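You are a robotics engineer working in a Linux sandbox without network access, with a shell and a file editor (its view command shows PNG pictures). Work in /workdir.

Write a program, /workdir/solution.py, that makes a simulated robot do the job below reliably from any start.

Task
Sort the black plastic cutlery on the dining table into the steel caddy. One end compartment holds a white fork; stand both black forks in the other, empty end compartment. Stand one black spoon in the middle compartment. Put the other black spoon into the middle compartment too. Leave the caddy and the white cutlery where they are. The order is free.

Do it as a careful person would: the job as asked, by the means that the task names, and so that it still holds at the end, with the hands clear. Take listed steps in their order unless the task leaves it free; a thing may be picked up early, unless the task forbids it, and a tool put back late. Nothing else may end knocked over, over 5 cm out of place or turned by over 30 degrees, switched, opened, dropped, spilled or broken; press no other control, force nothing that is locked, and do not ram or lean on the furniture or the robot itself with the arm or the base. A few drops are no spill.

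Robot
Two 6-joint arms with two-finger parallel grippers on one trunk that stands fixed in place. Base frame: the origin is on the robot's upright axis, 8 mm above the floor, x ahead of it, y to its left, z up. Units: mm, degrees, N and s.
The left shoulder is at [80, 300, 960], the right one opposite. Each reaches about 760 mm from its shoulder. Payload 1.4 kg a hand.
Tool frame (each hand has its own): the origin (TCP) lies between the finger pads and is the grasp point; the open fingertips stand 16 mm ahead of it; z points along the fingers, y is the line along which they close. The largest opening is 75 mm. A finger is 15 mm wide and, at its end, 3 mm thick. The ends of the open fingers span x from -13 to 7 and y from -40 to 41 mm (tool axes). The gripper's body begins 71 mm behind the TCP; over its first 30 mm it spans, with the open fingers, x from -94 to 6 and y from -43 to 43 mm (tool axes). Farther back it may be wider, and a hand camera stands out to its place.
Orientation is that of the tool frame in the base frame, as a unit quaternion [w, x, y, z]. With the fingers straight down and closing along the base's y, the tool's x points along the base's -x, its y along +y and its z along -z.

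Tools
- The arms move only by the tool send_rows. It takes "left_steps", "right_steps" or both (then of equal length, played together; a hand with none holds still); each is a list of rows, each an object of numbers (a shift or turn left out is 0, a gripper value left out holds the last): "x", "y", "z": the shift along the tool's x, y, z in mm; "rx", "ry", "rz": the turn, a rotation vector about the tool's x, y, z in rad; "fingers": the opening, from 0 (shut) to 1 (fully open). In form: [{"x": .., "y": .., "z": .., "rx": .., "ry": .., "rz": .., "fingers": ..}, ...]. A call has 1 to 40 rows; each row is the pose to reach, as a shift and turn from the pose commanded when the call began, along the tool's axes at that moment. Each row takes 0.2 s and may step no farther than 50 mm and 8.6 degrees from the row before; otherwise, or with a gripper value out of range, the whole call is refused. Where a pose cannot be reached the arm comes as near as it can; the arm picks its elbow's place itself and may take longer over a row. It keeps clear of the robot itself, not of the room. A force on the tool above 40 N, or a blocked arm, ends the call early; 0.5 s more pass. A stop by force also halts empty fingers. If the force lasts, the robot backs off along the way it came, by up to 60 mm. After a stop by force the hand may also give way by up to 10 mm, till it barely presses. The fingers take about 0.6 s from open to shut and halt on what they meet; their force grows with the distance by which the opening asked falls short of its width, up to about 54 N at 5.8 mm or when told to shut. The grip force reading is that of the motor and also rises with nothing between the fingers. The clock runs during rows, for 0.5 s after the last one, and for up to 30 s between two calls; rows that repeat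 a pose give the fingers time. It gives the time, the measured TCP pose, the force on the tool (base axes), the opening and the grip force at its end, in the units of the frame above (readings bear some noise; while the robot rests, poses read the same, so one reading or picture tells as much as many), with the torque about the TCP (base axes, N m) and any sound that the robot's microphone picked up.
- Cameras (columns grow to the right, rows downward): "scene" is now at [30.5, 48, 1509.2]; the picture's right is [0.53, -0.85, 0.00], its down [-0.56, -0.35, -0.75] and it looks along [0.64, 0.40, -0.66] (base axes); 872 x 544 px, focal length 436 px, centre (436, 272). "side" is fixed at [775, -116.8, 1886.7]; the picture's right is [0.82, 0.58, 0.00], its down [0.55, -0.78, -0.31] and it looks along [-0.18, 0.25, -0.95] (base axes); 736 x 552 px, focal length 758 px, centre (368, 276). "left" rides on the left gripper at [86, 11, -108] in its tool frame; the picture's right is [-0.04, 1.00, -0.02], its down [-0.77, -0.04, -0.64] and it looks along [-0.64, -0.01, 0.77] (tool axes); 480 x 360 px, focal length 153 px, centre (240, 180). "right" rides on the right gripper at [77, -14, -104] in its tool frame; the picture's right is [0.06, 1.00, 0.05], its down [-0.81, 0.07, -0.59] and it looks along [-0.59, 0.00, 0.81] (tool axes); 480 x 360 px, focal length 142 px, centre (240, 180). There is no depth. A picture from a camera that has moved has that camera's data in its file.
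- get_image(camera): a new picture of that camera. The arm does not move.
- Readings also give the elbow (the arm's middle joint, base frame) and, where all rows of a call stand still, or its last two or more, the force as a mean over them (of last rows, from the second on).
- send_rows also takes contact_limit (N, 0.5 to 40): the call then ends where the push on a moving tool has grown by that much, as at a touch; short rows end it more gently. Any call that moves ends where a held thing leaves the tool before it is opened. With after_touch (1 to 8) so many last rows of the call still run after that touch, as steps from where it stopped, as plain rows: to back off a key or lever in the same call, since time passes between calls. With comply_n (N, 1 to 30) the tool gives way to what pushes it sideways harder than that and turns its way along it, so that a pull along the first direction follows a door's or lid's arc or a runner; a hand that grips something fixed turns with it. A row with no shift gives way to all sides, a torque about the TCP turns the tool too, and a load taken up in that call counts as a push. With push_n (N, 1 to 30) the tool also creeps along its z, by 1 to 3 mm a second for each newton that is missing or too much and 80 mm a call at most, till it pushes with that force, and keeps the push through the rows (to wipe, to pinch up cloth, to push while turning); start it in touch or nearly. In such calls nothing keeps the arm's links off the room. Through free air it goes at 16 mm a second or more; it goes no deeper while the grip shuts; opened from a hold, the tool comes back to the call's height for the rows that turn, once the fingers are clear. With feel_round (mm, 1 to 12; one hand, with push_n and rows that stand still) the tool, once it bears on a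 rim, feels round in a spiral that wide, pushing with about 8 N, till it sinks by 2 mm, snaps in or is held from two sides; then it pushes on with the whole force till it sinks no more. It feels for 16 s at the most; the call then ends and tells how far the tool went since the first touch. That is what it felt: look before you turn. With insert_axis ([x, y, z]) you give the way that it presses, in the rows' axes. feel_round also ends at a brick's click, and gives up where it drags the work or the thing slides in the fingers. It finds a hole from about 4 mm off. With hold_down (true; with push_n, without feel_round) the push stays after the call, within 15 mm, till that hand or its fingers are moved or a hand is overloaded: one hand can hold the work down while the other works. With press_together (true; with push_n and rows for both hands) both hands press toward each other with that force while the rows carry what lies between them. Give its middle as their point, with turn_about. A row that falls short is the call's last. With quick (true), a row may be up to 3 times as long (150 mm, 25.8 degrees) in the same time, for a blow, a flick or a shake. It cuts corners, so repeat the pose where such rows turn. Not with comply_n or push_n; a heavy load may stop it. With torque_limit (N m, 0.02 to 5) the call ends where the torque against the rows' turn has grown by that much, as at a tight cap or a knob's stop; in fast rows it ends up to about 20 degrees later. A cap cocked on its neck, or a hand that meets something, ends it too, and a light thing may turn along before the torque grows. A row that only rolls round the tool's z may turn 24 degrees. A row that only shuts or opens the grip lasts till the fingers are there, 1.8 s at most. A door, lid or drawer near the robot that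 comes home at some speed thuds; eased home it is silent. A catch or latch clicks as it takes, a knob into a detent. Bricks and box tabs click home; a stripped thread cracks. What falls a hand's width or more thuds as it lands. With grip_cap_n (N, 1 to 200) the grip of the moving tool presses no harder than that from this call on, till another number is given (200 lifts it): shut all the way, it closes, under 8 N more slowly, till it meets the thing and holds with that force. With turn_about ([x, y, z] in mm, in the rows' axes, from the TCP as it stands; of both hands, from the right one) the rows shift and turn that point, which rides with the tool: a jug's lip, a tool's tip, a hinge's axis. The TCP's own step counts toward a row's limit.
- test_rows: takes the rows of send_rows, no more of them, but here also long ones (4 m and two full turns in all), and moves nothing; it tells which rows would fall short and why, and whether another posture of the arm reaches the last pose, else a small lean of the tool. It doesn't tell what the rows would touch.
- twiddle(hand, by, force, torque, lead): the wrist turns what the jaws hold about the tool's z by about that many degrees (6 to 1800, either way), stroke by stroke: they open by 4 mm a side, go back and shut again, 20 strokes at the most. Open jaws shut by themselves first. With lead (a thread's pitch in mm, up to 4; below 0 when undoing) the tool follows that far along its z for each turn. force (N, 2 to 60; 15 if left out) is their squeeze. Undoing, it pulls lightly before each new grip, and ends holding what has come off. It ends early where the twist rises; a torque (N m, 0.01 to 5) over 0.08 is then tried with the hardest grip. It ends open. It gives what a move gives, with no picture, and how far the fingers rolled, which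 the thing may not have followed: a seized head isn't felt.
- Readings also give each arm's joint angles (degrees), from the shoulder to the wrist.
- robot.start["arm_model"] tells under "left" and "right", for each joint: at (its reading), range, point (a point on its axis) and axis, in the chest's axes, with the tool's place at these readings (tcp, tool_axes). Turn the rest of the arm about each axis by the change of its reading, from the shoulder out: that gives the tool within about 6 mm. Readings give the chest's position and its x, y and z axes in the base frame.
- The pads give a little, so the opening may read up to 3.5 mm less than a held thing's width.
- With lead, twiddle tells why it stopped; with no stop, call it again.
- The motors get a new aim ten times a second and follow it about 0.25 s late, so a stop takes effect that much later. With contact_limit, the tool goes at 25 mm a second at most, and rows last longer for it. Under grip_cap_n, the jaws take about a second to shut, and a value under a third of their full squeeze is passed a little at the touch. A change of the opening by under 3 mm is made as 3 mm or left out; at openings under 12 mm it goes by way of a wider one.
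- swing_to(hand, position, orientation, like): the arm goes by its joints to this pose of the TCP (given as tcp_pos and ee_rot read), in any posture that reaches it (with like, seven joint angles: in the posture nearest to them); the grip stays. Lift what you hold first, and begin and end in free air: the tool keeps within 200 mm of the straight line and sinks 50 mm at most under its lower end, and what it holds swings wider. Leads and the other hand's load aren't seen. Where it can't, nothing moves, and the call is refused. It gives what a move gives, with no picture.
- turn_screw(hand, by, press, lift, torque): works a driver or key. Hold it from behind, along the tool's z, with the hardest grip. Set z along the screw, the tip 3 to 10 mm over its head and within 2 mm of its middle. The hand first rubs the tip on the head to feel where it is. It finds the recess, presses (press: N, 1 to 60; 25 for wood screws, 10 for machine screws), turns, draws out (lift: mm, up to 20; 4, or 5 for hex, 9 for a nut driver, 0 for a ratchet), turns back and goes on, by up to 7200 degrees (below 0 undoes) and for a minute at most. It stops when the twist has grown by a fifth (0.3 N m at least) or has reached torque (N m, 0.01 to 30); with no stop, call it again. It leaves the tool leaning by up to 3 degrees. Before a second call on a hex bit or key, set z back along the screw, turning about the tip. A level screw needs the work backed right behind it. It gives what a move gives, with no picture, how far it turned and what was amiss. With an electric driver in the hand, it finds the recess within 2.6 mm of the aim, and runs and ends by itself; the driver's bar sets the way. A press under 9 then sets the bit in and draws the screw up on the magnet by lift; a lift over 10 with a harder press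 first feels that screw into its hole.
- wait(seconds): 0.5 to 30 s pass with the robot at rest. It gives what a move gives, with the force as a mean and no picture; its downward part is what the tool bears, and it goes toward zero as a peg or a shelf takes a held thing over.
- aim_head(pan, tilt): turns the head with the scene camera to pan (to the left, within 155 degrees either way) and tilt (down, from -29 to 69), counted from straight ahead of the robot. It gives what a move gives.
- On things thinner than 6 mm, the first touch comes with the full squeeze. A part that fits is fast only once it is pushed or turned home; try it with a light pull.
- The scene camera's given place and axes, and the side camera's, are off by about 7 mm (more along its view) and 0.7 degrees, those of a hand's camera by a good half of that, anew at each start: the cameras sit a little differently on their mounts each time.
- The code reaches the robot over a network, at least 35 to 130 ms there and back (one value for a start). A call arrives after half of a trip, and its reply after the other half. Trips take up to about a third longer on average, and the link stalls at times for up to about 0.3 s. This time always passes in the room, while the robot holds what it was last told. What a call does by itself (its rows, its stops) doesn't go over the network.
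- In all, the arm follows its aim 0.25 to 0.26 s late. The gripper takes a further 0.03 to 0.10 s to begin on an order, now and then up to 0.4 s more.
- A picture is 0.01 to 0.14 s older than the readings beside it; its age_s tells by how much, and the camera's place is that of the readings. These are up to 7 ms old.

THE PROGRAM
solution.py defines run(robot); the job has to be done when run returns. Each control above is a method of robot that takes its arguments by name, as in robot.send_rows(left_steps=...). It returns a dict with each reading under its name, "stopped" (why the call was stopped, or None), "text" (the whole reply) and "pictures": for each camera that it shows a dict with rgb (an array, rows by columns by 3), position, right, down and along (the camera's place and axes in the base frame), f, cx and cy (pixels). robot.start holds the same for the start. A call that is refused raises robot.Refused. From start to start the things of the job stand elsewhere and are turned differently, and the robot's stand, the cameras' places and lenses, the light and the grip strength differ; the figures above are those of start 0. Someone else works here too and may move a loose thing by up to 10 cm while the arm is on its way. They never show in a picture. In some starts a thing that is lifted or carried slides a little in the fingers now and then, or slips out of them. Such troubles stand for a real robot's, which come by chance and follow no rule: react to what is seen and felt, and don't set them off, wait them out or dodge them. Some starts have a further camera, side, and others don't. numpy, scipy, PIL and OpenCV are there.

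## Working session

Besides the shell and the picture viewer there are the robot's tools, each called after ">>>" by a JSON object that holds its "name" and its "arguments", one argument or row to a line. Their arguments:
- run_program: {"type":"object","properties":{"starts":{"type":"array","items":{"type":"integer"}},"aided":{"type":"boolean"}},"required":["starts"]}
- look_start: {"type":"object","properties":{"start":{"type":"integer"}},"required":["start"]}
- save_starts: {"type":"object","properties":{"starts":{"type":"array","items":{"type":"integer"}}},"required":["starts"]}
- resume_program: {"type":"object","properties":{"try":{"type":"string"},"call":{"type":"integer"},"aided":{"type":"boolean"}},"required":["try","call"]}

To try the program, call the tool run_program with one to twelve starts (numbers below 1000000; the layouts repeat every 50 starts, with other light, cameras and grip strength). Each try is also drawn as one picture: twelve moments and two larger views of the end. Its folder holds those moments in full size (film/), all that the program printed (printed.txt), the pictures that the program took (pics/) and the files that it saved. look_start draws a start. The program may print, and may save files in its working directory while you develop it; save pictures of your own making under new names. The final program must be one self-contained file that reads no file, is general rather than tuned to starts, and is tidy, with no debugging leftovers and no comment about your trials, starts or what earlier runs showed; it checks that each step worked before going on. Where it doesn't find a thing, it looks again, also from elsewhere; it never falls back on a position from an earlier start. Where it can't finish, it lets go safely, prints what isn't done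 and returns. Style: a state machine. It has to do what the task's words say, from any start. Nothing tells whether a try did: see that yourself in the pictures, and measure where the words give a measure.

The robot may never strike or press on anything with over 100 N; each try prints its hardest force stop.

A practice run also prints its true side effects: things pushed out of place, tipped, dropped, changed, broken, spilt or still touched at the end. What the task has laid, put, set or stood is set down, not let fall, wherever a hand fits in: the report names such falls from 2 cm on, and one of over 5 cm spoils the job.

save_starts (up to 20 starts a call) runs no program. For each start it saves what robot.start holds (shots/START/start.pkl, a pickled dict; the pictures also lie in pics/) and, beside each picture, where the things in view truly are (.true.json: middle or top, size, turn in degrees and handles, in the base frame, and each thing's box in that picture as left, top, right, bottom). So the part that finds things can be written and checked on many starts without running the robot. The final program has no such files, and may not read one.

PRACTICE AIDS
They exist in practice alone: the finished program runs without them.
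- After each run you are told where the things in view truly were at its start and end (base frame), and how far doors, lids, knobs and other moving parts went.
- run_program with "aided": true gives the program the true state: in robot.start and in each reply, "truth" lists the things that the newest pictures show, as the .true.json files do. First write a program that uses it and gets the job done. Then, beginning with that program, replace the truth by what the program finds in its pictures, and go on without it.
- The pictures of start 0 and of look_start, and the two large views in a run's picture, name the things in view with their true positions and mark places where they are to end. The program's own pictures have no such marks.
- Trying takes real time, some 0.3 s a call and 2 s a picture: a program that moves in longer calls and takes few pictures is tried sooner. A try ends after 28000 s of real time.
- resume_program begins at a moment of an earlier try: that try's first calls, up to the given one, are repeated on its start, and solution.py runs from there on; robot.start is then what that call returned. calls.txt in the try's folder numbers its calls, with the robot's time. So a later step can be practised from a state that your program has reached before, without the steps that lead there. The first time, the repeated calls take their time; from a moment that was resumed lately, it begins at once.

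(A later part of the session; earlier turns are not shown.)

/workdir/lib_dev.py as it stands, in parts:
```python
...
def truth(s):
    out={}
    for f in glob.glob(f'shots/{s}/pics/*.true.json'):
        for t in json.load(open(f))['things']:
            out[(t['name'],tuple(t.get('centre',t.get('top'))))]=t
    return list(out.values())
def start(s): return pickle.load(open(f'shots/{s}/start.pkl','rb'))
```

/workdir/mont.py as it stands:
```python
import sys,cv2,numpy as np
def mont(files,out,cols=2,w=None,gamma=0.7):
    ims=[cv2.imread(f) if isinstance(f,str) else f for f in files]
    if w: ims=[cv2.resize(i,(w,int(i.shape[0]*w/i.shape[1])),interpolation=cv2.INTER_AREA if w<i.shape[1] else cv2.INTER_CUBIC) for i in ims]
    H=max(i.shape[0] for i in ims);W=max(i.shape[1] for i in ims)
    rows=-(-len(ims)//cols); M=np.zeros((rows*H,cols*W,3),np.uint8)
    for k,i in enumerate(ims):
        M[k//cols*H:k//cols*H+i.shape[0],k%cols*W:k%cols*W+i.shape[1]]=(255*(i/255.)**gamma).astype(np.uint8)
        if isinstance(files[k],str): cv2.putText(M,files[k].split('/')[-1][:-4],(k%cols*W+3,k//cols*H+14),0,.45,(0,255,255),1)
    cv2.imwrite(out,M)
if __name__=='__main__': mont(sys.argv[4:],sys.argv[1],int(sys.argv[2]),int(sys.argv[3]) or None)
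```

```bash
cd /workdir && ls && ls parts tmp src runs && cat parts/10_geometry.py
```

```text
lib_dev.py
mont.py
parts
pics
runs
shots
solution.py
src
start0
tmp
parts:
10_geometry.py
20_shapes.py
30_vision.py

runs:
003_start4
004_start4
005_start4
005_start7
006_start7
007_start7

src:
e1.py
e2.py
e3.py
exp_base.py
kin.py
vis0.py

tmp:
a.png
err.py
err2.py
m0.png
m1.png
m2.png
m3.png
m4.png
ov.py
prof.py
res.pkl
room.py
side.png
t_det.py
top.py
"""Sort the black forks and spoons into the steel caddy, handles down.

The head camera finds the caddy and the cutlery. Their outlines are then fitted in every
picture, which refines one estimate of the table, the things and the errors of the arms and
cameras. Each piece is pinched by the sides of its head, turned upright and lowered to the floor
of its compartment. A piece that cannot be taken that way is first laid down in a better place.
The states are the methods of Sorter. Units are mm, degrees and N; poses are 4 x 4 matrices.
"""
import itertools
from dataclasses import dataclass

import cv2
import numpy as np
from scipy import ndimage
from scipy.spatial import ConvexHull
from scipy.spatial.transform import Rotation


# ---------------------------------------------------------------- geometry

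def shift(x=0.0, y=0.0, z=0.0):
    offset = np.stack(np.broadcast_arrays(x, y, z), -1)
    pose = np.tile(np.eye(4), offset.shape[:-1] + (1, 1))
    pose[..., :3, 3] = offset
    return pose


def spin(axis, degrees):
    angle = np.radians(degrees)
    i, j = {"x": (1, 2), "y": (2, 0), "z": (0, 1)}[axis]
    pose = np.tile(np.eye(4), np.shape(angle) + (1, 1))
    pose[..., i, i] = pose[..., j, j] = np.cos(angle)
    pose[..., j, i] = np.sin(angle)
    pose[..., i, j] = -np.sin(angle)
    return pose


def from_six(six):
    """Pose from a shift and a rotation vector in degrees."""
    pose = shift(*six[:3])
    pose[:3, :3] = cv2.Rodrigues(np.radians(np.asarray(six[3:], float)))[0]
    return pose


def to_six(pose):
    return np.r_[pose[:3, 3], Rotation.from_matrix(pose[:3, :3]).as_rotvec(degrees=True)]


def between(start, goal):
    """The goal pose in the frame of the start pose."""
    return np.linalg.inv(start) @ goal


def apply(pose, points):
    return np.asarray(points) @ np.swapaxes(pose[..., :3, :3], -1, -2) + pose[..., None, :3, 3]


def norm(v):
    return np.linalg.norm(v, axis=-1)


def unit(v):
    return v / np.maximum(norm(v), 1e-9)[..., None]


def wrap(degrees):
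    return (degrees + 180.0) % 360.0 - 180.0


def combinations(*values):
    """One array per argument, which together list all combinations."""
    return np.array(list(itertools.product(*values)), float).T


def resample(corners, step):
    """Evenly spaced rows along a polyline; the first three columns set the distance."""
    corners = np.asarray(corners, float)
    run = np.r_[0, np.cumsum(norm(np.diff(corners[:, :3], axis=0)))]
    at = np.linspace(0, run[-1], int(np.ceil(run[-1] / step)) + 1)
    return np.stack([np.interp(at, run, column) for column in corners.T], -1)


def box_distance(points, low, high):
    outside = np.maximum(np.asarray(low) - points, points - np.asarray(high))
    return norm(np.maximum(outside, 0)) + np.minimum(outside.max(-1), 0)


def segment_distance(points, a, b):
    share = np.clip((points - a) @ (b - a) / ((b - a) @ (b - a)), 0, 1)
    return norm(points - a - share[..., None] * (b - a))


def prism_distance(sideways, above):
    """Distance to an upright prism, from the distances to its outline and to its top."""
    return box_distance(np.stack([sideways, above], -1), -np.inf, 0.0)


class Kinematics:
    """One arm: yaw, three parallel pitch joints, a side bend and a roll."""
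    OFFSET, UPPER, FORE, FORE_SKEW, WRIST = 20.0, 264.0, 252.2, -13.77, 74.0
    TOOL = np.array([44.0, 0.0, 166.3])
    JOINT_STIFFNESS = 80000.0  # N mm / rad, at the shoulder and the elbow

    def __init__(self, model, chest):
        self.sign = np.sign(model["axis"][0][2])
        self.root = np.array([*model["point"][0][:2], model["point"][1][2]]) + chest
        ends = np.array([self.joints(side) for side in np.array(model["range"]).T])
        self.low, self.high = ends.min(0), ends.max(0)
        self.low[2] = 12.0 - self.FORE_SKEW  # keep the elbow bent

    def joints(self, reading):
        q, s = reading, self.sign
        return np.array([s * q[0], q[1], q[3], q[4], s * (q[5] - 90.0), s * q[6]])

    def chain(self, joints):
        """Frames at the shoulder, the elbow, the two wrist joints and the tool."""
        q = np.moveaxis(np.asarray(joints, float), -1, 0)
        shoulder = shift(*self.root) @ spin("z", q[0]) @ shift(x=self.OFFSET)
        elbow = shoulder @ spin("y", q[1]) @ shift(z=self.UPPER)
        wrist = elbow @ spin("y", q[2] + self.FORE_SKEW) @ shift(z=self.FORE)
        hand = wrist @ spin("y", q[3] - self.FORE_SKEW) @ shift(z=self.WRIST)
        return shoulder, elbow, wrist, hand, hand @ spin("x", q[4]) @ spin("z", q[5]) @ shift(*self.TOOL)

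    def forward(self, joints):
        return self.chain(joints)[-1]

    def inverse(self, pose):
        """Joint angles for tool poses, regardless of the limits; NaN where out of reach."""
        hand = pose[..., :3, 3] - pose[..., :3, :3] @ self.TOOL - self.root
        yaw = np.arctan2(hand[..., 1], hand[..., 0])
        local = spin("z", -np.degrees(yaw)) @ pose
        bend = np.arcsin(np.clip(-local[..., 1, 2], -1, 1))
        pitch = np.arctan2(local[..., 0, 2], local[..., 2, 2]) % (2 * np.pi)
        roll = np.arctan2(local[..., 1, 0], local[..., 1, 1])
        out = norm(hand[..., :2]) - self.OFFSET - self.WRIST * np.sin(pitch)
        up = hand[..., 2] - self.WRIST * np.cos(pitch)
        cosine = (out ** 2 + up ** 2 - self.UPPER ** 2 - self.FORE ** 2) / (2 * self.UPPER * self.FORE)
        fold = np.arccos(np.where(np.abs(cosine) <= 1, cosine, np.nan))
        shoulder = np.arctan2(out, up) - np.arctan2(self.FORE * np.sin(fold), self.UPPER + self.FORE * cosine)
        elbow = fold - np.radians(self.FORE_SKEW)
        return np.degrees(np.stack([yaw, shoulder, elbow, pitch - shoulder - elbow, bend, roll], -1))

    def slack(self, pose):
        """Degrees left to the nearest joint limit; negative where the pose cannot be reached."""
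        q = self.inverse(pose)
        return np.nan_to_num(np.minimum(q - self.low, self.high - q).min(-1), nan=-180.0)

    def give(self, joints):
        """How far the tool yields to an upward push, in mm per N."""
        shoulder, elbow, _, _, tool = self.chain(joints)
        return sum(norm(tool[:2, 3] - joint[:2, 3]) ** 2 for joint in (shoulder, elbow)) / self.JOINT_STIFFNESS
```

```bash
cd /workdir && cat parts/20_shapes.py && cat parts/30_vision.py && cat lib_dev.py
```

```text
# ---------------------------------------------------------------- shapes, at scale 1

@dataclass
class Outline:
    """Points on the border of a dark thing, with directions along it and out of it."""
    points: np.ndarray
    along: np.ndarray
    out: np.ndarray

    @classmethod
    def of_ring(cls, points):
        along = unit(np.roll(points, -1, 0) - np.roll(points, 1, 0))
        return cls(points, along, np.cross(along, [0, 0, 1]))

    def __getitem__(self, keep):
        return Outline(self.points[keep], self.along[keep], self.out[keep])

    def __add__(self, other):
        return Outline(*(np.vstack(pair) for pair in zip(vars(self).values(), vars(other).values())))


class Cutlery:
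    """A kind of piece as it lies: x runs from the handle to the head, z up from the table."""

    def __init__(self, name, head, solid_to, x, half_width, height):
        self.name, self.head, self.solid_to = name, head, solid_to
        self.profile = np.array([x, half_width, height], float)
        self.end = x[-1]
        side = self.side(np.r_[x[:2], np.arange(x[2], self.end, 4.0)])
        ring = Outline.of_ring(np.vstack([side * [1, -1, 1], side[::-1]]))
        self.outline = ring[ring.points[:, 0] < solid_to + 18]
        self.spine = self.side(np.linspace(-self.end + 4, self.end - 6, 14))

    def side(self, x):
        """Rows of x, half width and height."""
        return np.stack([np.interp(x, self.profile[0], row) for row in self.profile], -1)

    def silhouette(self, x, y):
        """How much of the table the piece covers at these points; tines cover about half."""
        inside = (np.abs(y) < self.side(x)[..., 1]) & (np.abs(x) < self.end)
        return inside * np.where(x > self.solid_to, np.interp(x, [self.solid_to, self.end + 1], [0.65, 0.3]), 1.0)


FORK = Cutlery("fork", head=50.0, solid_to=47.0,
               x=[-80.5, -78.5, -74, -68, -46, -22, -2, 12, 18, 21.5, 25.5, 29.5, 33.5, 38, 46, 62, 80.5],
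               half_width=[2.5, 5, 6.1, 6.5, 6, 5, 4.1, 4.1, 4.5, 5.4, 7.7, 9.5, 10.7, 11.7, 12.1, 11.3, 9.7],
               height=[1.3, 1.3, 1.5, 2, 4.3, 7.7, 10.2, 10.2, 9, 7.8, 6.2, 4.4, 2.8, 1.8, 1.8, 5.5, 11])
SPOON = Cutlery("spoon", head=47.0, solid_to=76.7,
                x=[-76.7, -75, -71, -64, -51, -31, -11, 5, 17, 21, 25, 29, 33, 41, 49, 57, 65, 73, 76.7],
                half_width=[2.5, 4.4, 5.9, 6.4, 6.3, 5.4, 4.4, 3.7, 3.9, 4.5, 6.2, 9.8, 13, 15.9, 16.9, 15.8,
                            13.1, 7.9, 2],
                height=[1.3, 1.3, 1.5, 2, 3.5, 6.8, 9.6, 10.6, 10.3, 10.3, 10.3, 10.5, 11, 11.5, 11.5, 11.5,
                        11.5, 11.5, 11.5])


class Caddy:
    """Its frame lies on the table under its middle, with x toward the white fork's end."""
    HALF, CORNER, HEIGHT, BAND = np.array([90.0, 44.0]), 22.0, 122.0, 4.0
    FLOOR, WALL, CELL, HALF_CELL = 9.5, 5.0, 57.5, 26.5
    MIDDLE = {SPOON: 0.0, FORK: -CELL}

    @classmethod
    def sideways(cls, points):
        """Distance from the outer wall, seen from above."""
        core = cls.HALF - cls.CORNER
        return box_distance(points[..., :2], -core, core) - cls.CORNER

    @classmethod
    def room(cls, points, middle):
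        """How far points lie inside the compartment around this x."""
        return np.minimum(-cls.sideways(points) - cls.WALL, cls.HALF_CELL - np.abs(points[..., 0] - middle))

    @classmethod
    def ring(cls, z):
        angle = np.radians(np.arange(1, 362, 4))
        way = np.c_[np.cos(angle), np.sin(angle)]
        flat = np.sign(way) * (cls.HALF - cls.CORNER) + cls.CORNER * way
        return resample(np.c_[flat, np.full(len(flat), z)], 8.0)[:-1]

    @classmethod
    def outline(cls, eye):
        """The borders of the black rim and foot, as seen from a point in the caddy's frame."""
        top, band, foot = (Outline.of_ring(cls.ring(z)) for z in (cls.HEIGHT, cls.HEIGHT - cls.BAND, 0.0))
        facing = np.sum(foot.out * unit(eye - foot.points), -1)
        return top[facing <= 0] + band[facing > 0] + foot[facing > 0.1]


class Gripper:
    """The hand in its tool frame."""
    OPENING = 75.0
    PAD = shift(-2.0, 0.0, 8.0)
    FINGER = resample([(7, -70, 28), (7, -45, 26), (7, -20, 15), (7, 0, 7), (7, 16, 3), (-5, 16, 3), (-20, -2, 7),
                       (-40, -28, 18), (-60, -40, 24), (-94, -54, 28), (-94, -70, 28), (7, -70, 28)], 11.0)
    BODY = np.vstack([resample([(6, -43, z), (6, 43, z), (-94, 43, z), (-94, -43, z), (6, -43, z)], 31.0)
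                      for z in (-71, -101)])

    @classmethod
    def tips(cls, opening):
        return np.array([(x, y, 16.0) for x in (7, -5) for y in (-opening / 2 - 3, opening / 2 + 3)])

    @classmethod
    def parts(cls, opening):
        """Convex parts, each as rows of x, y, z and radius."""
        x, z, thickness = cls.FINGER.T
        fingers = [np.c_[x, side * (opening / 2 + share * thickness), z, 0 * x] for side in (1, -1)
                   for share in (0, 1)]
        return [np.vstack(fingers[:2]), np.vstack(fingers[2:]), np.c_[cls.BODY, np.full(len(cls.BODY), 3.0)],
                resample([(-44, 0, -110, 32), (-44, 0, -166, 40)], 30.0)]

    @classmethod
    def outline(cls, opening):
        """The fingers' ends as the hand's own camera sees them."""
        edges = []
        for side in (1, -1):
            mirror, offset = np.array([1, side, 1]), np.array([0, opening / 2, 0])
            for ends, out in ((((7, 3.0, 14), (7, 13.0, -16)), (0, 1, 0)),
                              (((-7, 0, 13), (-34, 0, -20)), (0, -1, 0)),
                              (((7, 0.7, 16), (7, 2.3, 16)), (0, 0, 1))):
                points = (np.linspace(*ends, 8 if out[1] else 3) + offset) * mirror
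                edges.append(Outline(points, unit(np.gradient(points, axis=0)), 0 * points + out * mirror))
        return sum(edges[1:], edges[0])


# ---------------------------------------------------------------- pictures

class View:
    """One picture; `given` is the camera's pose as it was read, `pose` the best estimate."""

    def __init__(self, name, picture):
        self.name, self.rgb, self.f = name, picture["rgb"].astype(np.float32), picture["f"]
        self.centre = np.array([picture["cx"], picture["cy"]]) - 0.5
        self.gray = cv2.GaussianBlur(self.rgb.mean(2), (0, 0), 0.7)
        u, _, vt = np.linalg.svd(np.c_[picture["right"], picture["down"], picture["along"]])
        self.given = shift(*picture["position"])
        self.given[:3, :3] = u @ vt
        self.pose = self.given

    def depth(self, points):
        return (points - self.pose[:3, 3]) @ self.pose[:3, 2]

    def project(self, points, pose=None):
        pose = self.pose if pose is None else pose
        local = (points - pose[:3, 3]) @ pose[:3, :3]
        return self.centre + self.f * local[..., :2] / np.maximum(local[..., 2:], 5.0)

    def on_plane(self, pixels, z):
        rays = np.c_[(pixels - self.centre) / self.f, np.ones(len(pixels))] @ self.pose[:3, :3].T
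        return self.pose[:3, 3] + rays * (z - self.pose[2, 3]) / np.minimum(rays[:, 2:], -0.05)

    def sample(self, pixels, image=None, outside=np.nan):
        pixels = pixels.astype(np.float32)
        return cv2.remap(self.gray if image is None else image, pixels[..., 0], pixels[..., 1], cv2.INTER_LINEAR,
                         borderMode=cv2.BORDER_CONSTANT, borderValue=(outside,) * 3)

    def mask(self, parts, margin=3):
        """1 where the convex parts (rows of x, y, z and radius) appear, else 0."""
        mask = np.zeros(self.gray.shape, np.float32)
        angle = np.radians(np.arange(0, 360, 45))
        for part in parts:
            part = part[self.depth(part[:, :3]) > 20]
            if len(part):
                radius = margin + self.f * part[:, 3] / self.depth(part[:, :3])
                rims = self.project(part[:, :3])[:, None] + radius[:, None, None] * np.c_[np.cos(angle), np.sin(angle)]
                cv2.fillConvexPoly(mask, cv2.convexHull(np.round(rims).astype(np.int32).reshape(-1, 2)), 1.0)
        return mask

    def contrast(self, pixels, normals):
        """How much lighter it is just outside these border points than just inside."""
        inner, outer = (self.sample(pixels + step * normals) for step in (-1.3, 2.2))
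        return np.nan_to_num((outer - inner) / (np.maximum(outer, inner) + 8.0))

    def edges(self, pixels, normals, reach):
        """Offset and strength of the nearby dark-to-light edge along each normal."""
        steps = np.arange(-reach - 1, reach + 1.1, 0.5)
        profile = self.sample(pixels[:, None] + steps[:, None] * normals[:, None])
        rise = np.nan_to_num(profile[:, 3:] - profile[:, :-3])
        steps = (steps[3:] + steps[:-3]) / 2
        best = np.argmax(rise * np.exp(-0.5 * (steps / reach) ** 2), 1).clip(1, len(steps) - 2)
        before, peak, after = (rise[np.arange(len(best)), best + k] for k in (-1, 0, 1))
        fine = np.clip(0.5 * (before - after) / np.minimum(before - 2 * peak + after, -1e-6), -1, 1)
        return steps[best] + 0.5 * fine, peak / (np.nan_to_num(profile).max(1) + 8.0)


class TopView:
    """A picture redrawn as the table seen from above."""
    STEP, SIZE = 2.0, 560

    def __init__(self, view, middle, z, hidden):
        self.corner = np.asarray(middle[:2]) - self.STEP * self.SIZE / 2
        x, y = np.meshgrid(*(self.corner[k] + self.STEP * np.arange(self.SIZE) for k in (0, 1)))
        self.points = np.stack([x, y, np.full_like(x, z)], -1)
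        pixels = view.project(self.points)
        steep = unit(view.pose[:3, 3] - self.points)[..., 2] > 0.4
        self.seen = (view.sample(pixels, hidden, 1.0) < 0.5) & steep & (view.depth(self.points) > 20)
        self.rgb = view.sample(pixels, view.rgb, 0.0)
        gray = self.rgb.mean(2)
        self.ground = cv2.medianBlur(np.round(gray).astype(np.uint8), 45).astype(np.float32)
        self.dark = np.where(self.seen, (self.ground - gray) / (self.ground + 5.0), 0).astype(np.float32)

    def cells(self, points):
        return (points[..., :2] - self.corner) / self.STEP

    def lookup(self, image, points):
        cells = self.cells(points)
        return ndimage.map_coordinates(image, [cells[..., 1], cells[..., 0]], order=1, mode="nearest")


def find_caddy(view, table, hidden):
    """The black-topped box in the picture as (x, y, yaw, scale), or None."""
    best, best_score = None, 0.3
    for level in np.percentile(view.gray, 90) * np.array([0.1, 0.14, 0.2, 0.27, 0.35, 0.45]):
        black = ((view.gray < level) & (hidden == 0)).astype(np.uint8)
        black = cv2.morphologyEx(black, cv2.MORPH_OPEN, cv2.getStructuringElement(cv2.MORPH_ELLIPSE, (7, 7)))
        black = cv2.morphologyEx(black, cv2.MORPH_CLOSE, np.ones((5, 5), np.uint8))
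        for blob in cv2.findContours(black, cv2.RETR_LIST, cv2.CHAIN_APPROX_SIMPLE)[0]:
            scale = 1.0
            for _ in range(3):
                flat = view.on_plane(blob[:, 0], table + scale * (Caddy.HEIGHT - 2))[:, :2].astype(np.float32)
                middle, sides, yaw = cv2.minAreaRect(flat)
                scale = np.clip(sum(sides) / (2 * Caddy.HALF.sum()), 0.7, 1.4)
            if not (0.7 < scale < 1.4 and 1.5 * min(sides) < max(sides) < 2.8 * min(sides)):
                continue
            yaw += 90.0 * (sides[0] < sides[1])
            pose = shift(*middle, table) @ spin("z", yaw)
            rim = Outline.of_ring(Caddy.ring(Caddy.HEIGHT - 2))
            inner, outer = (view.sample(view.project(apply(pose, scale * (rim.points + step * rim.out)))[None])
                            for step in (-10, 9))
            fill = cv2.contourArea(flat) / (sides[0] * sides[1])
            score = fill * np.nan_to_num((outer - inner) / (outer + 15.0)).mean()
            if score > best_score:
                best, best_score = (*middle, yaw, scale), score
    return best


def find_bars(top, scale):
    """Poses of thin dark bars on the light table, the clearest first."""
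    around = norm(top.points[..., :2] - top.points[top.SIZE // 2, top.SIZE // 2, :2]) < 250
    if not np.any(around & top.seen):
        return []
    cloth = np.percentile(top.ground[around & top.seen], 75)
    dark = np.clip(top.dark, 0, 0.5) * (top.ground > 0.4 * cloth)
    grid = np.stack(np.meshgrid(*[np.arange(-40, 41) * top.STEP / scale] * 2), -1)
    yaws = np.arange(0, 180, 5.0)
    scores = []
    for yaw in yaws:
        x, y = np.abs(np.moveaxis(grid @ spin("z", yaw)[:2, :2], -1, 0))
        bar, beside = (x < 70) & (y < 5), (x < 70) & (y > 11) & (y < 18)
        scores.append(cv2.filter2D(dark, -1, (bar / bar.sum() - beside / beside.sum()).astype(np.float32)))
    scores = np.array(scores)
    peaks = np.argwhere((scores > 0.12) & (scores == ndimage.maximum_filter(scores, (5, 15, 15), mode="wrap")))
    peaks = sorted(peaks, key=lambda peak: -scores[tuple(peak)])[:30]
    return [shift(*top.points[row, column, :2]) @ spin("z", yaws[k]) for k, row, column in peaks]


def find_pieces(top, scale):
    """The black pieces that lie on the table, each as (kind, (x, y, yaw))."""
    x, y = np.meshgrid(np.arange(-136, 137, 2.0), np.arange(-32, 33, 1.0))
    window = np.stack([x, y, 0 * x], -1) * scale
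    inner = (slice(10, -10), slice(22, -22))
    patterns = {kind: cv2.GaussianBlur(kind.silhouette(x, y).astype(np.float32), (0, 0), 0.8, sigmaY=1.6)[inner]
                for kind in (FORK, SPOON)}
    matches = []
    for bar in find_bars(top, scale):
        trials = []
        for pose in bar @ spin("z", np.add.outer([0, 180], np.arange(-6, 7, 2)).ravel()):
            crop = np.maximum(top.lookup(top.dark, apply(pose, window)), 0)
            for kind, pattern in patterns.items():
                likeness = cv2.matchTemplate(crop, pattern, cv2.TM_CCOEFF_NORMED)
                _, score, _, (column, row) = cv2.minMaxLoc(likeness)
                trials.append((score, kind, pose @ shift(2 * (column - 22) * scale, (row - 10) * scale)))
        matches.append(max(trials, key=lambda trial: trial[0]))
    pieces, spines = [], []
    for score, kind, pose in sorted(matches, key=lambda match: -match[0]):
        spine = apply(pose, kind.spine * [scale, 0, 0])
        repeated = any(np.mean(segment_distance(spine, other[0], other[-1]) < 9) > 0.4 for other in spines)
        if score > 0.55 and not repeated:
            spines.append(spine)
            pieces.append((kind, (*pose[:2, 3], np.degrees(np.arctan2(pose[1, 0], pose[0, 0]))), score))
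    return pieces


import json,pickle,glob,os,numpy as np
def truth(s):
    out={}
    for f in glob.glob(f'shots/{s}/pics/*.true.json'):
        for t in json.load(open(f))['things']:
            out[(t['name'],tuple(t.get('centre',t.get('top'))))]=t
    return list(out.values())
def start(s): return pickle.load(open(f'shots/{s}/start.pkl','rb'))
```

View /workdir/start0/pics/000_scene.png

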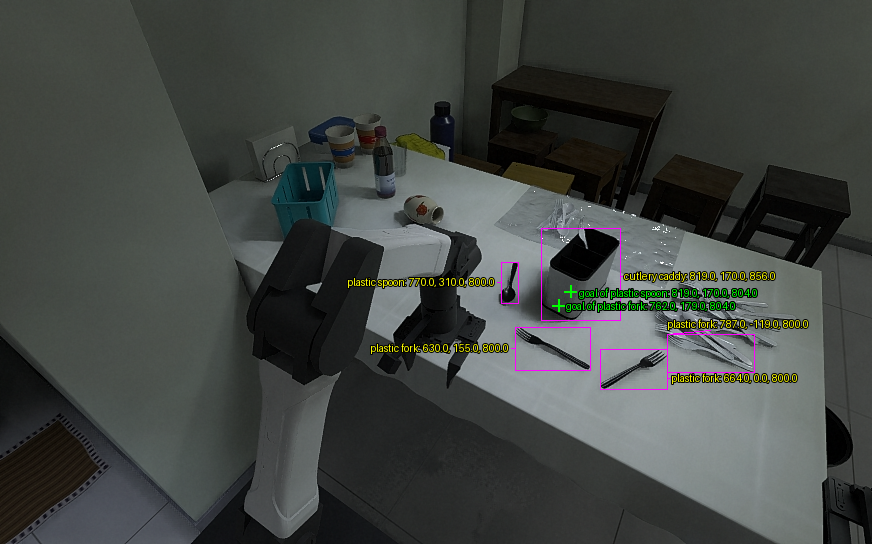

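```bash
cd /workdir && cat src/exp_base.py src/e3.py && cat tmp/t_det.py && cat tmp/err2.py && ls runs/007_start7 runs/007_start7/pics && python3 -c "
from lib_dev import *
for t in truth(7): print(t)
s=start(7)
print({k:v for k,v in s.items() if k not in ('pictures','text','arm_model')})
"
```

```text
import pickle, time
class X:
    def __init__(s,robot):
        s.r=robot; s.last=robot.start; s.log=[]
        s.k={h:Kinematics(robot.start['arm_model'][h],np.array(robot.start['chest position'])) for h in ('left','right')}
        s.cmd={h:s.meas(h) for h in s.k}
    def meas(s,h): return np.array(s.last[h+'_tcp_pos']),Rotation.from_quat(s.last[h+'_ee_rot'],scalar_first=True).as_matrix()
    def q(s,h): return s.k[h].joints(s.last[h+'_joint angles'])
    def rows(s,h,poses,fingers=None,**kw):
        p0,R0=s.cmd[h]; rows=[]
        for p,R in poses:
            d=R0.T@(p-p0); w=to_rotvec(R0.T@R)
            rows.append(dict(zip(('x','y','z','rx','ry','rz'),map(float,np.r_[d,w]))))
            if fingers is not None: rows[-1]['fingers']=fingers
        r=s.r.send_rows(**{h+'_steps':rows},**kw); s.last=r; s.cmd[h]=poses[-1]
        p,R=s.meas(h)
        dprint(h,'t',r['time_s'],'cmd',poses[-1][0].round(1),'err',(p-poses[-1][0]).round(1),np.degrees(to_rotvec(R@poses[-1][1].T)).round(1),'q',s.q(h),'F',r[h+'_ft_force'],r[h+'_ft_torque'],'w',r[h+'_width'],r[h+'_grip_force'],r['stopped'],[k for k in r if 'short' in k or 'sound' in k])
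        return r
    def line(s,h,p,R,step=40,**kw):
        p=np.array(p,float); p0,R0=s.cmd[h]; w=to_rotvec(R0.T@R)
        n=max(1,int(np.ceil(max(np.linalg.norm(p-p0)/step,np.degrees(np.linalg.norm(w))/7))))
        return s.rows(h,[(p0+(p-p0)*i/n,R0@from_rotvec(w*i/n)) for i in range(1,n+1)],**kw)
    def jmove(s,h,q,**kw):
        k=s.k[h]; q=np.array(q,float); q0=k.inverse(*s.cmd[h])
        for n in range(2,200):
            P=[k.forward(q0+(q-q0)*i/n) for i in range(n+1)]
            if all(np.linalg.norm(a[0]-b[0])<45 and np.linalg.norm(to_rotvec(a[1].T@b[1]))<0.135 for a,b in zip(P,P[1:])): break
        P=P[1:]
        while P: r=s.rows(h,P[:40],**kw); P=P[40:]
        return r
    def pic(s,cam,tag=''):
        r=s.r.get_image(camera=cam)
        s.log.append(dict(cam=cam,tag=tag,pic=r['pictures'][cam],truth=r.get('truth'),read={k:v for k,v in s.last.items() if k not in('pictures','truth')},cmd=dict(s.cmd)))
        return r['pictures'][cam]
    def save(s): pickle.dump(s.log,open('log.pkl','wb'))
np.set_printoptions(precision=1,suppress=True,linewidth=200)
_dbg=open('dbg.txt','w')
def dprint(*a): print(*a,file=_dbg,flush=True)
def grasp_axes(d,tilt):
    d=unit([d[0],d[1],0]); a=np.radians(tilt)
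    z=d*np.sin(a)-UP*np.cos(a); xx=d*np.cos(a)+UP*np.sin(a)
    return np.c_[xx,np.cross(z,xx),z]
def run(robot):
    x=X(robot)
    for h in ('left','right'):
        x.jmove(h,[0,-10,80,80,0,0]); x.jmove(h,[0,-50,120,80,0,0])
    for h,c,yaw,a,off in (('right',[460,-119,747],31,0,42),('left',[327,293,747],-90,20,50)):
        k=x.k[h]; d=-turn('z',yaw)[:,0]; R=grasp_axes(d,a); tip=R@np.array([-4,0,16]); g=np.array(c)-d*off-tip
        x.jmove(h,[0,0,80,80,0,0],fingers=.75)
        x.jmove(h,k.inverse(g+UP*80,R)); x.pic(h)
        x.line(h,g+UP*25,R); x.pic(h); x.pic('scene')
        for dz in (12,9,6,3,0,-3,-6,-9,-12,-15,-18):
            x.line(h,g+UP*dz,R)
        x.pic(h)
        x.line(h,g-UP*12,R)
        x.line(h,g-UP*12,R,fingers=0); x.pic(h)
        x.line(h,g+UP*60,R,step=15); x.pic(h)
        x.jmove(h,[0,0,80,80,0,0]); x.pic(h)
        s=k.sign; robot.aim_head(pan=0,tilt=30)
        for roll in (10,30,-20,100,-60):
            x.jmove(h,[25*s,15,45,40,-65*s,roll*s]); x.pic('scene')
        x.jmove(h,[0,0,80,80,0,0]); robot.aim_head(pan=0,tilt=55)
        x.jmove(h,k.inverse(g+UP*80,R)); x.line(h,g-UP*3,R,step=10);x.pic(h); x.line(h,g-UP*3,R,fingers=.7); x.pic(h); x.line(h,g+UP*80,R)
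        x.jmove(h,[0,0,80,80,0,0]); x.jmove(h,[0,-50,120,80,0,0])
    x.save()
import sys,time; sys.path[:0]=['.']
from lib_dev import *
exec(''.join(open(f).read() for f in sorted(glob.glob('parts/[123]0*.py'))))
np.set_printoptions(precision=1,suppress=True,linewidth=200)
for s in range(30):
    d=start(s); T=truth(s); l=[t for t in T if 'left caddy' in t['name']][0]; sc=l['size'][1]/78; z=l['top'][2]-9.5*sc
    v=View('scene',d['pictures']['scene']); t0=time.time()
    c=find_caddy(v,z,0*v.gray); t1=time.time()
    ct=np.array(l['top'][:2])+57.5*sc*spin('z',l['yaw'])[:2,0]
    top=TopView(v,ct,z+6,0*v.gray); P=find_pieces(top,sc); o=[]
    for kind,p,score in P:
        t=min((t for t in T if 'plastic' in t['name']),key=lambda t:np.hypot(t['centre'][0]-p[0],t['centre'][1]-p[1])); e=np.hypot(t['centre'][0]-p[0],t['centre'][1]-p[1])
        o.append(f"{kind.name[0]}{score:.2f}"+('' if e<30 and kind.name in t['name'] and abs(wrap(t['yaw']-p[2]))<10 else f'!BAD({e:.0f})'))
    print(s,None if c is None else np.r_[c[:2]-ct,wrap(2*(c[2]-l['yaw']))/2,100*(c[3]/sc-1)],*o,f'{t1-t0:.1f} {time.time()-t1:.1f}')
import sys,pickle; sys.path[:0]=['.','src']
from kin import *
from lib_dev import *
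np.set_printoptions(precision=1,suppress=True,linewidth=200)
res=pickle.load(open('tmp/res.pkl','rb'))
for s in (7,4):
  for h in ('right','left'):
    d=start(s); k=Kinematics(d['arm_model'][h],np.array(d['chest position']))
    E=[r for r in res if r[0]==s and r[1]==h and r[2]>85]
    for mode in (0,1):
      def f(p,raw=False):
        o=[]
        for _,_,sc,x,H,rd,Rt in E:
            q=k.joints(rd[h+'_joint angles']); p0,R0=k.forward(q); p1,R1=k.forward(q+p[:6])
            B=from_rotvec(np.radians(p[15:18])); p1=k.root+B@(p1-k.root)+p[12:15]; R1=B@R1
            m=np.r_[p1-p0+R1@p[6:9],np.degrees(to_rotvec(R1@R0.T))+R1@p[9:12]]
            C=np.linalg.inv(H)+np.diag([.7]*3+[.15]*3)**2
            o.append(m-x if raw else np.linalg.cholesky(np.linalg.inv(C)).T@(m-x))
        if raw: return np.array(o)
        return np.r_[np.ravel(o),p/np.r_[[2]*6,[3]*3,[.3]*3,[4 if mode else .01]*3,[.5 if mode else .001]*3]]
      p=optimize.least_squares(f,np.zeros(18),loss='soft_l1').x
      print(s,h,len(E),p[:6],p[6:12],p[12:],'rms',f(p,1).std(0))
runs/007_start7:
calls.txt
dbg.txt
film
film.png
log.pkl
pics
printed.txt
solution.py

runs/007_start7/pics:
000_left.json
000_left.png
000_right.json
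000_right.png
000_scene.json
000_scene.png
000_side.json
000_side.png
009_right.json
009_right.png
011_right.json
011_right.png
012_scene.json
012_scene.png
025_right.json
025_right.png
028_right.json
028_right.png
031_right.json
031_right.png
033_right.json
033_right.png
037_scene.json
037_scene.png
039_scene.json
039_scene.png
041_scene.json
041_scene.png
043_scene.json
043_scene.png
045_scene.json
045_scene.png
052_right.json
052_right.png
054_right.json
054_right.png
061_left.json
061_left.png
064_left.json
064_left.png
065_scene.json
065_scene.png
078_left.json
078_left.png
081_left.json
081_left.png
084_left.json
084_left.png
086_left.json
086_left.png
090_scene.json
090_scene.png
092_scene.json
092_scene.png
094_scene.json
094_scene.png
096_scene.json
096_scene.png
098_scene.json
098_scene.png
105_left.json
105_left.png
107_left.json
107_left.png
{'name': 'plastic fork', 'centre': [460.0, -119.0, 753.0], 'size': [161.0, 24.0, 12.0], 'yaw': 31.0, 'tilt': 0, 'foot_top_z': [747.0, 759.0], 'box': [0, 148, 62, 185]}
{'name': 'left caddy compartment', 'top': [540.0, 126.0, 757.0], 'size': [53.0, 78.0], 'yaw': 0.0}
{'name': 'plastic fork', 'centre': [479.0, 40.0, 753.0], 'size': [161.0, 24.0, 12.0], 'yaw': -89.0, 'tilt': 0, 'foot_top_z': [747.0, 759.0], 'box': [56, 157, 146, 169]}
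{'name': 'plastic spoon', 'centre': [430.0, 302.0, 753.0], 'size': [154.0, 34.0, 12.0], 'yaw': -45.0, 'tilt': 0, 'foot_top_z': [747.0, 760.0], 'box': [208, 101, 276, 168]}
{'name': 'middle caddy compartment', 'top': [598.0, 126.0, 757.0], 'size': [53.0, 78.0], 'yaw': 0.0}
{'name': 'plastic spoon', 'centre': [327.0, 293.0, 753.0], 'size': [154.0, 34.0, 12.0], 'yaw': -90.0, 'tilt': 0, 'foot_top_z': [747.0, 760.0], 'box': [166, 44, 291, 79]}
{'name': 'plastic fork', 'centre': [589.0, -168.0, 753.0], 'size': [161.0, 24.0, 12.0], 'yaw': 98.0, 'tilt': 0, 'foot_top_z': [747.0, 759.0], 'box': [16, 194, 74, 203]}
{'name': 'cutlery caddy', 'centre': [598.0, 126.0, 809.0], 'size': [180.0, 88.0, 122.0], 'yaw': 0.0, 'tilt': 0, 'foot_top_z': [748.0, 870.0], 'box': [95, 173, 176, 268]}
{'name': 'plastic fork', 'centre': [603.0, -142.0, 751.0], 'size': [161.0, 24.0, 12.0], 'yaw': 101.0, 'tilt': 175, 'foot_top_z': [738.0, 765.0], 'box': [35, 198, 90, 207]}
{'name': 'plastic fork', 'centre': [618.0, -135.0, 759.0], 'size': [161.0, 24.0, 12.0], 'yaw': 72.0, 'tilt': 2, 'foot_top_z': [751.0, 766.0], 'box': [26, 201, 101, 218]}
{'name': 'plastic spoon', 'centre': [630.0, -168.0, 759.0], 'size': [154.0, 34.0, 12.0], 'yaw': 73.0, 'tilt': 170, 'foot_top_z': [740.0, 778.0], 'box': [21, 203, 88, 222]}
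{'name': 'plastic fork', 'centre': [655.0, 147.0, 834.0], 'size': [161.0, 24.0, 12.0], 'yaw': 91.0, 'tilt': 69, 'foot_top_z': [757.0, 912.0]}
{'name': 'plastic fork', 'centre': [630.0, -131.0, 753.0], 'size': [161.0, 24.0, 12.0], 'yaw': 95.0, 'tilt': 0, 'foot_top_z': [747.0, 759.0], 'box': [45, 206, 102, 213]}
{'name': 'plastic fork', 'centre': [668.0, -189.0, 753.0], 'size': [161.0, 24.0, 12.0], 'yaw': 106.0, 'tilt': 0, 'foot_top_z': [747.0, 759.0], 'box': [41, 213, 79, 222]}
{'name': 'small flowered vase', 'centre': [594.0, 529.0, 782.0], 'size': [70.0, 68.0, 103.0], 'yaw': -4.0, 'tilt': 82, 'foot_top_z': [740.0, 823.0], 'box': [317, 195, 369, 228]}
{'name': 'plastic spoon', 'centre': [661.0, -131.0, 758.0], 'size': [154.0, 34.0, 12.0], 'yaw': 119.0, 'tilt': 7, 'foot_top_z': [746.0, 769.0], 'box': [66, 211, 95, 224]}
{'stopped': None, 'time_s': 0.0, 'left_tcp_pos': [396.1, 302.7, 886.4], 'left_ee_rot': [-0.001, 0.0, 1.0, 0.003], 'left_ft_force': [-1.3, 0.3, 0.0], 'left_ft_torque': [-0.04, -0.01, -0.01], 'left_width': 75.0, 'left_grip_force': 0.1, 'left_joint angles': [-0.3, 26.6, 0.0, 93.1, 60.4, 90.3, -0.2], 'left_elbow': [197.9, 301.0, 1196.0], 'right_tcp_pos': [397.9, -299.5, 885.5], 'right_ee_rot': [0.004, -0.005, 1.0, -0.003], 'right_ft_force': [0.2, 0.1, -0.2], 'right_ft_torque': [0.03, 0.0, -0.01], 'right_width': 75.0, 'right_grip_force': 0.1, 'right_joint angles': [0.3, 26.5, 0.0, 93.4, 59.7, 90.4, -0.3], 'right_elbow': [198.0, -298.9, 1195.8], 'chest position': [-0.1, 0.0, 960.1], 'chest axes': [[1.0, 0.0, 0.0], [0.0, 1.0, 0.0], [0.0, 0.0, 1.0]], 'head pan, tilt': [-3.6, 53.8]}
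```

```bash
cd /workdir && P=runs/007_start7/pics; python3 mont.py tmp/a.png 4 0 $P/009_right.png $P/011_right.png $P/025_right.png $P/028_right.png $P/031_right.png $P/033_right.png $P/061_left.png $P/064_left.png $P/078_left.png $P/081_left.png $P/084_left.png $P/086_left.png
```

```text
(no output)
```

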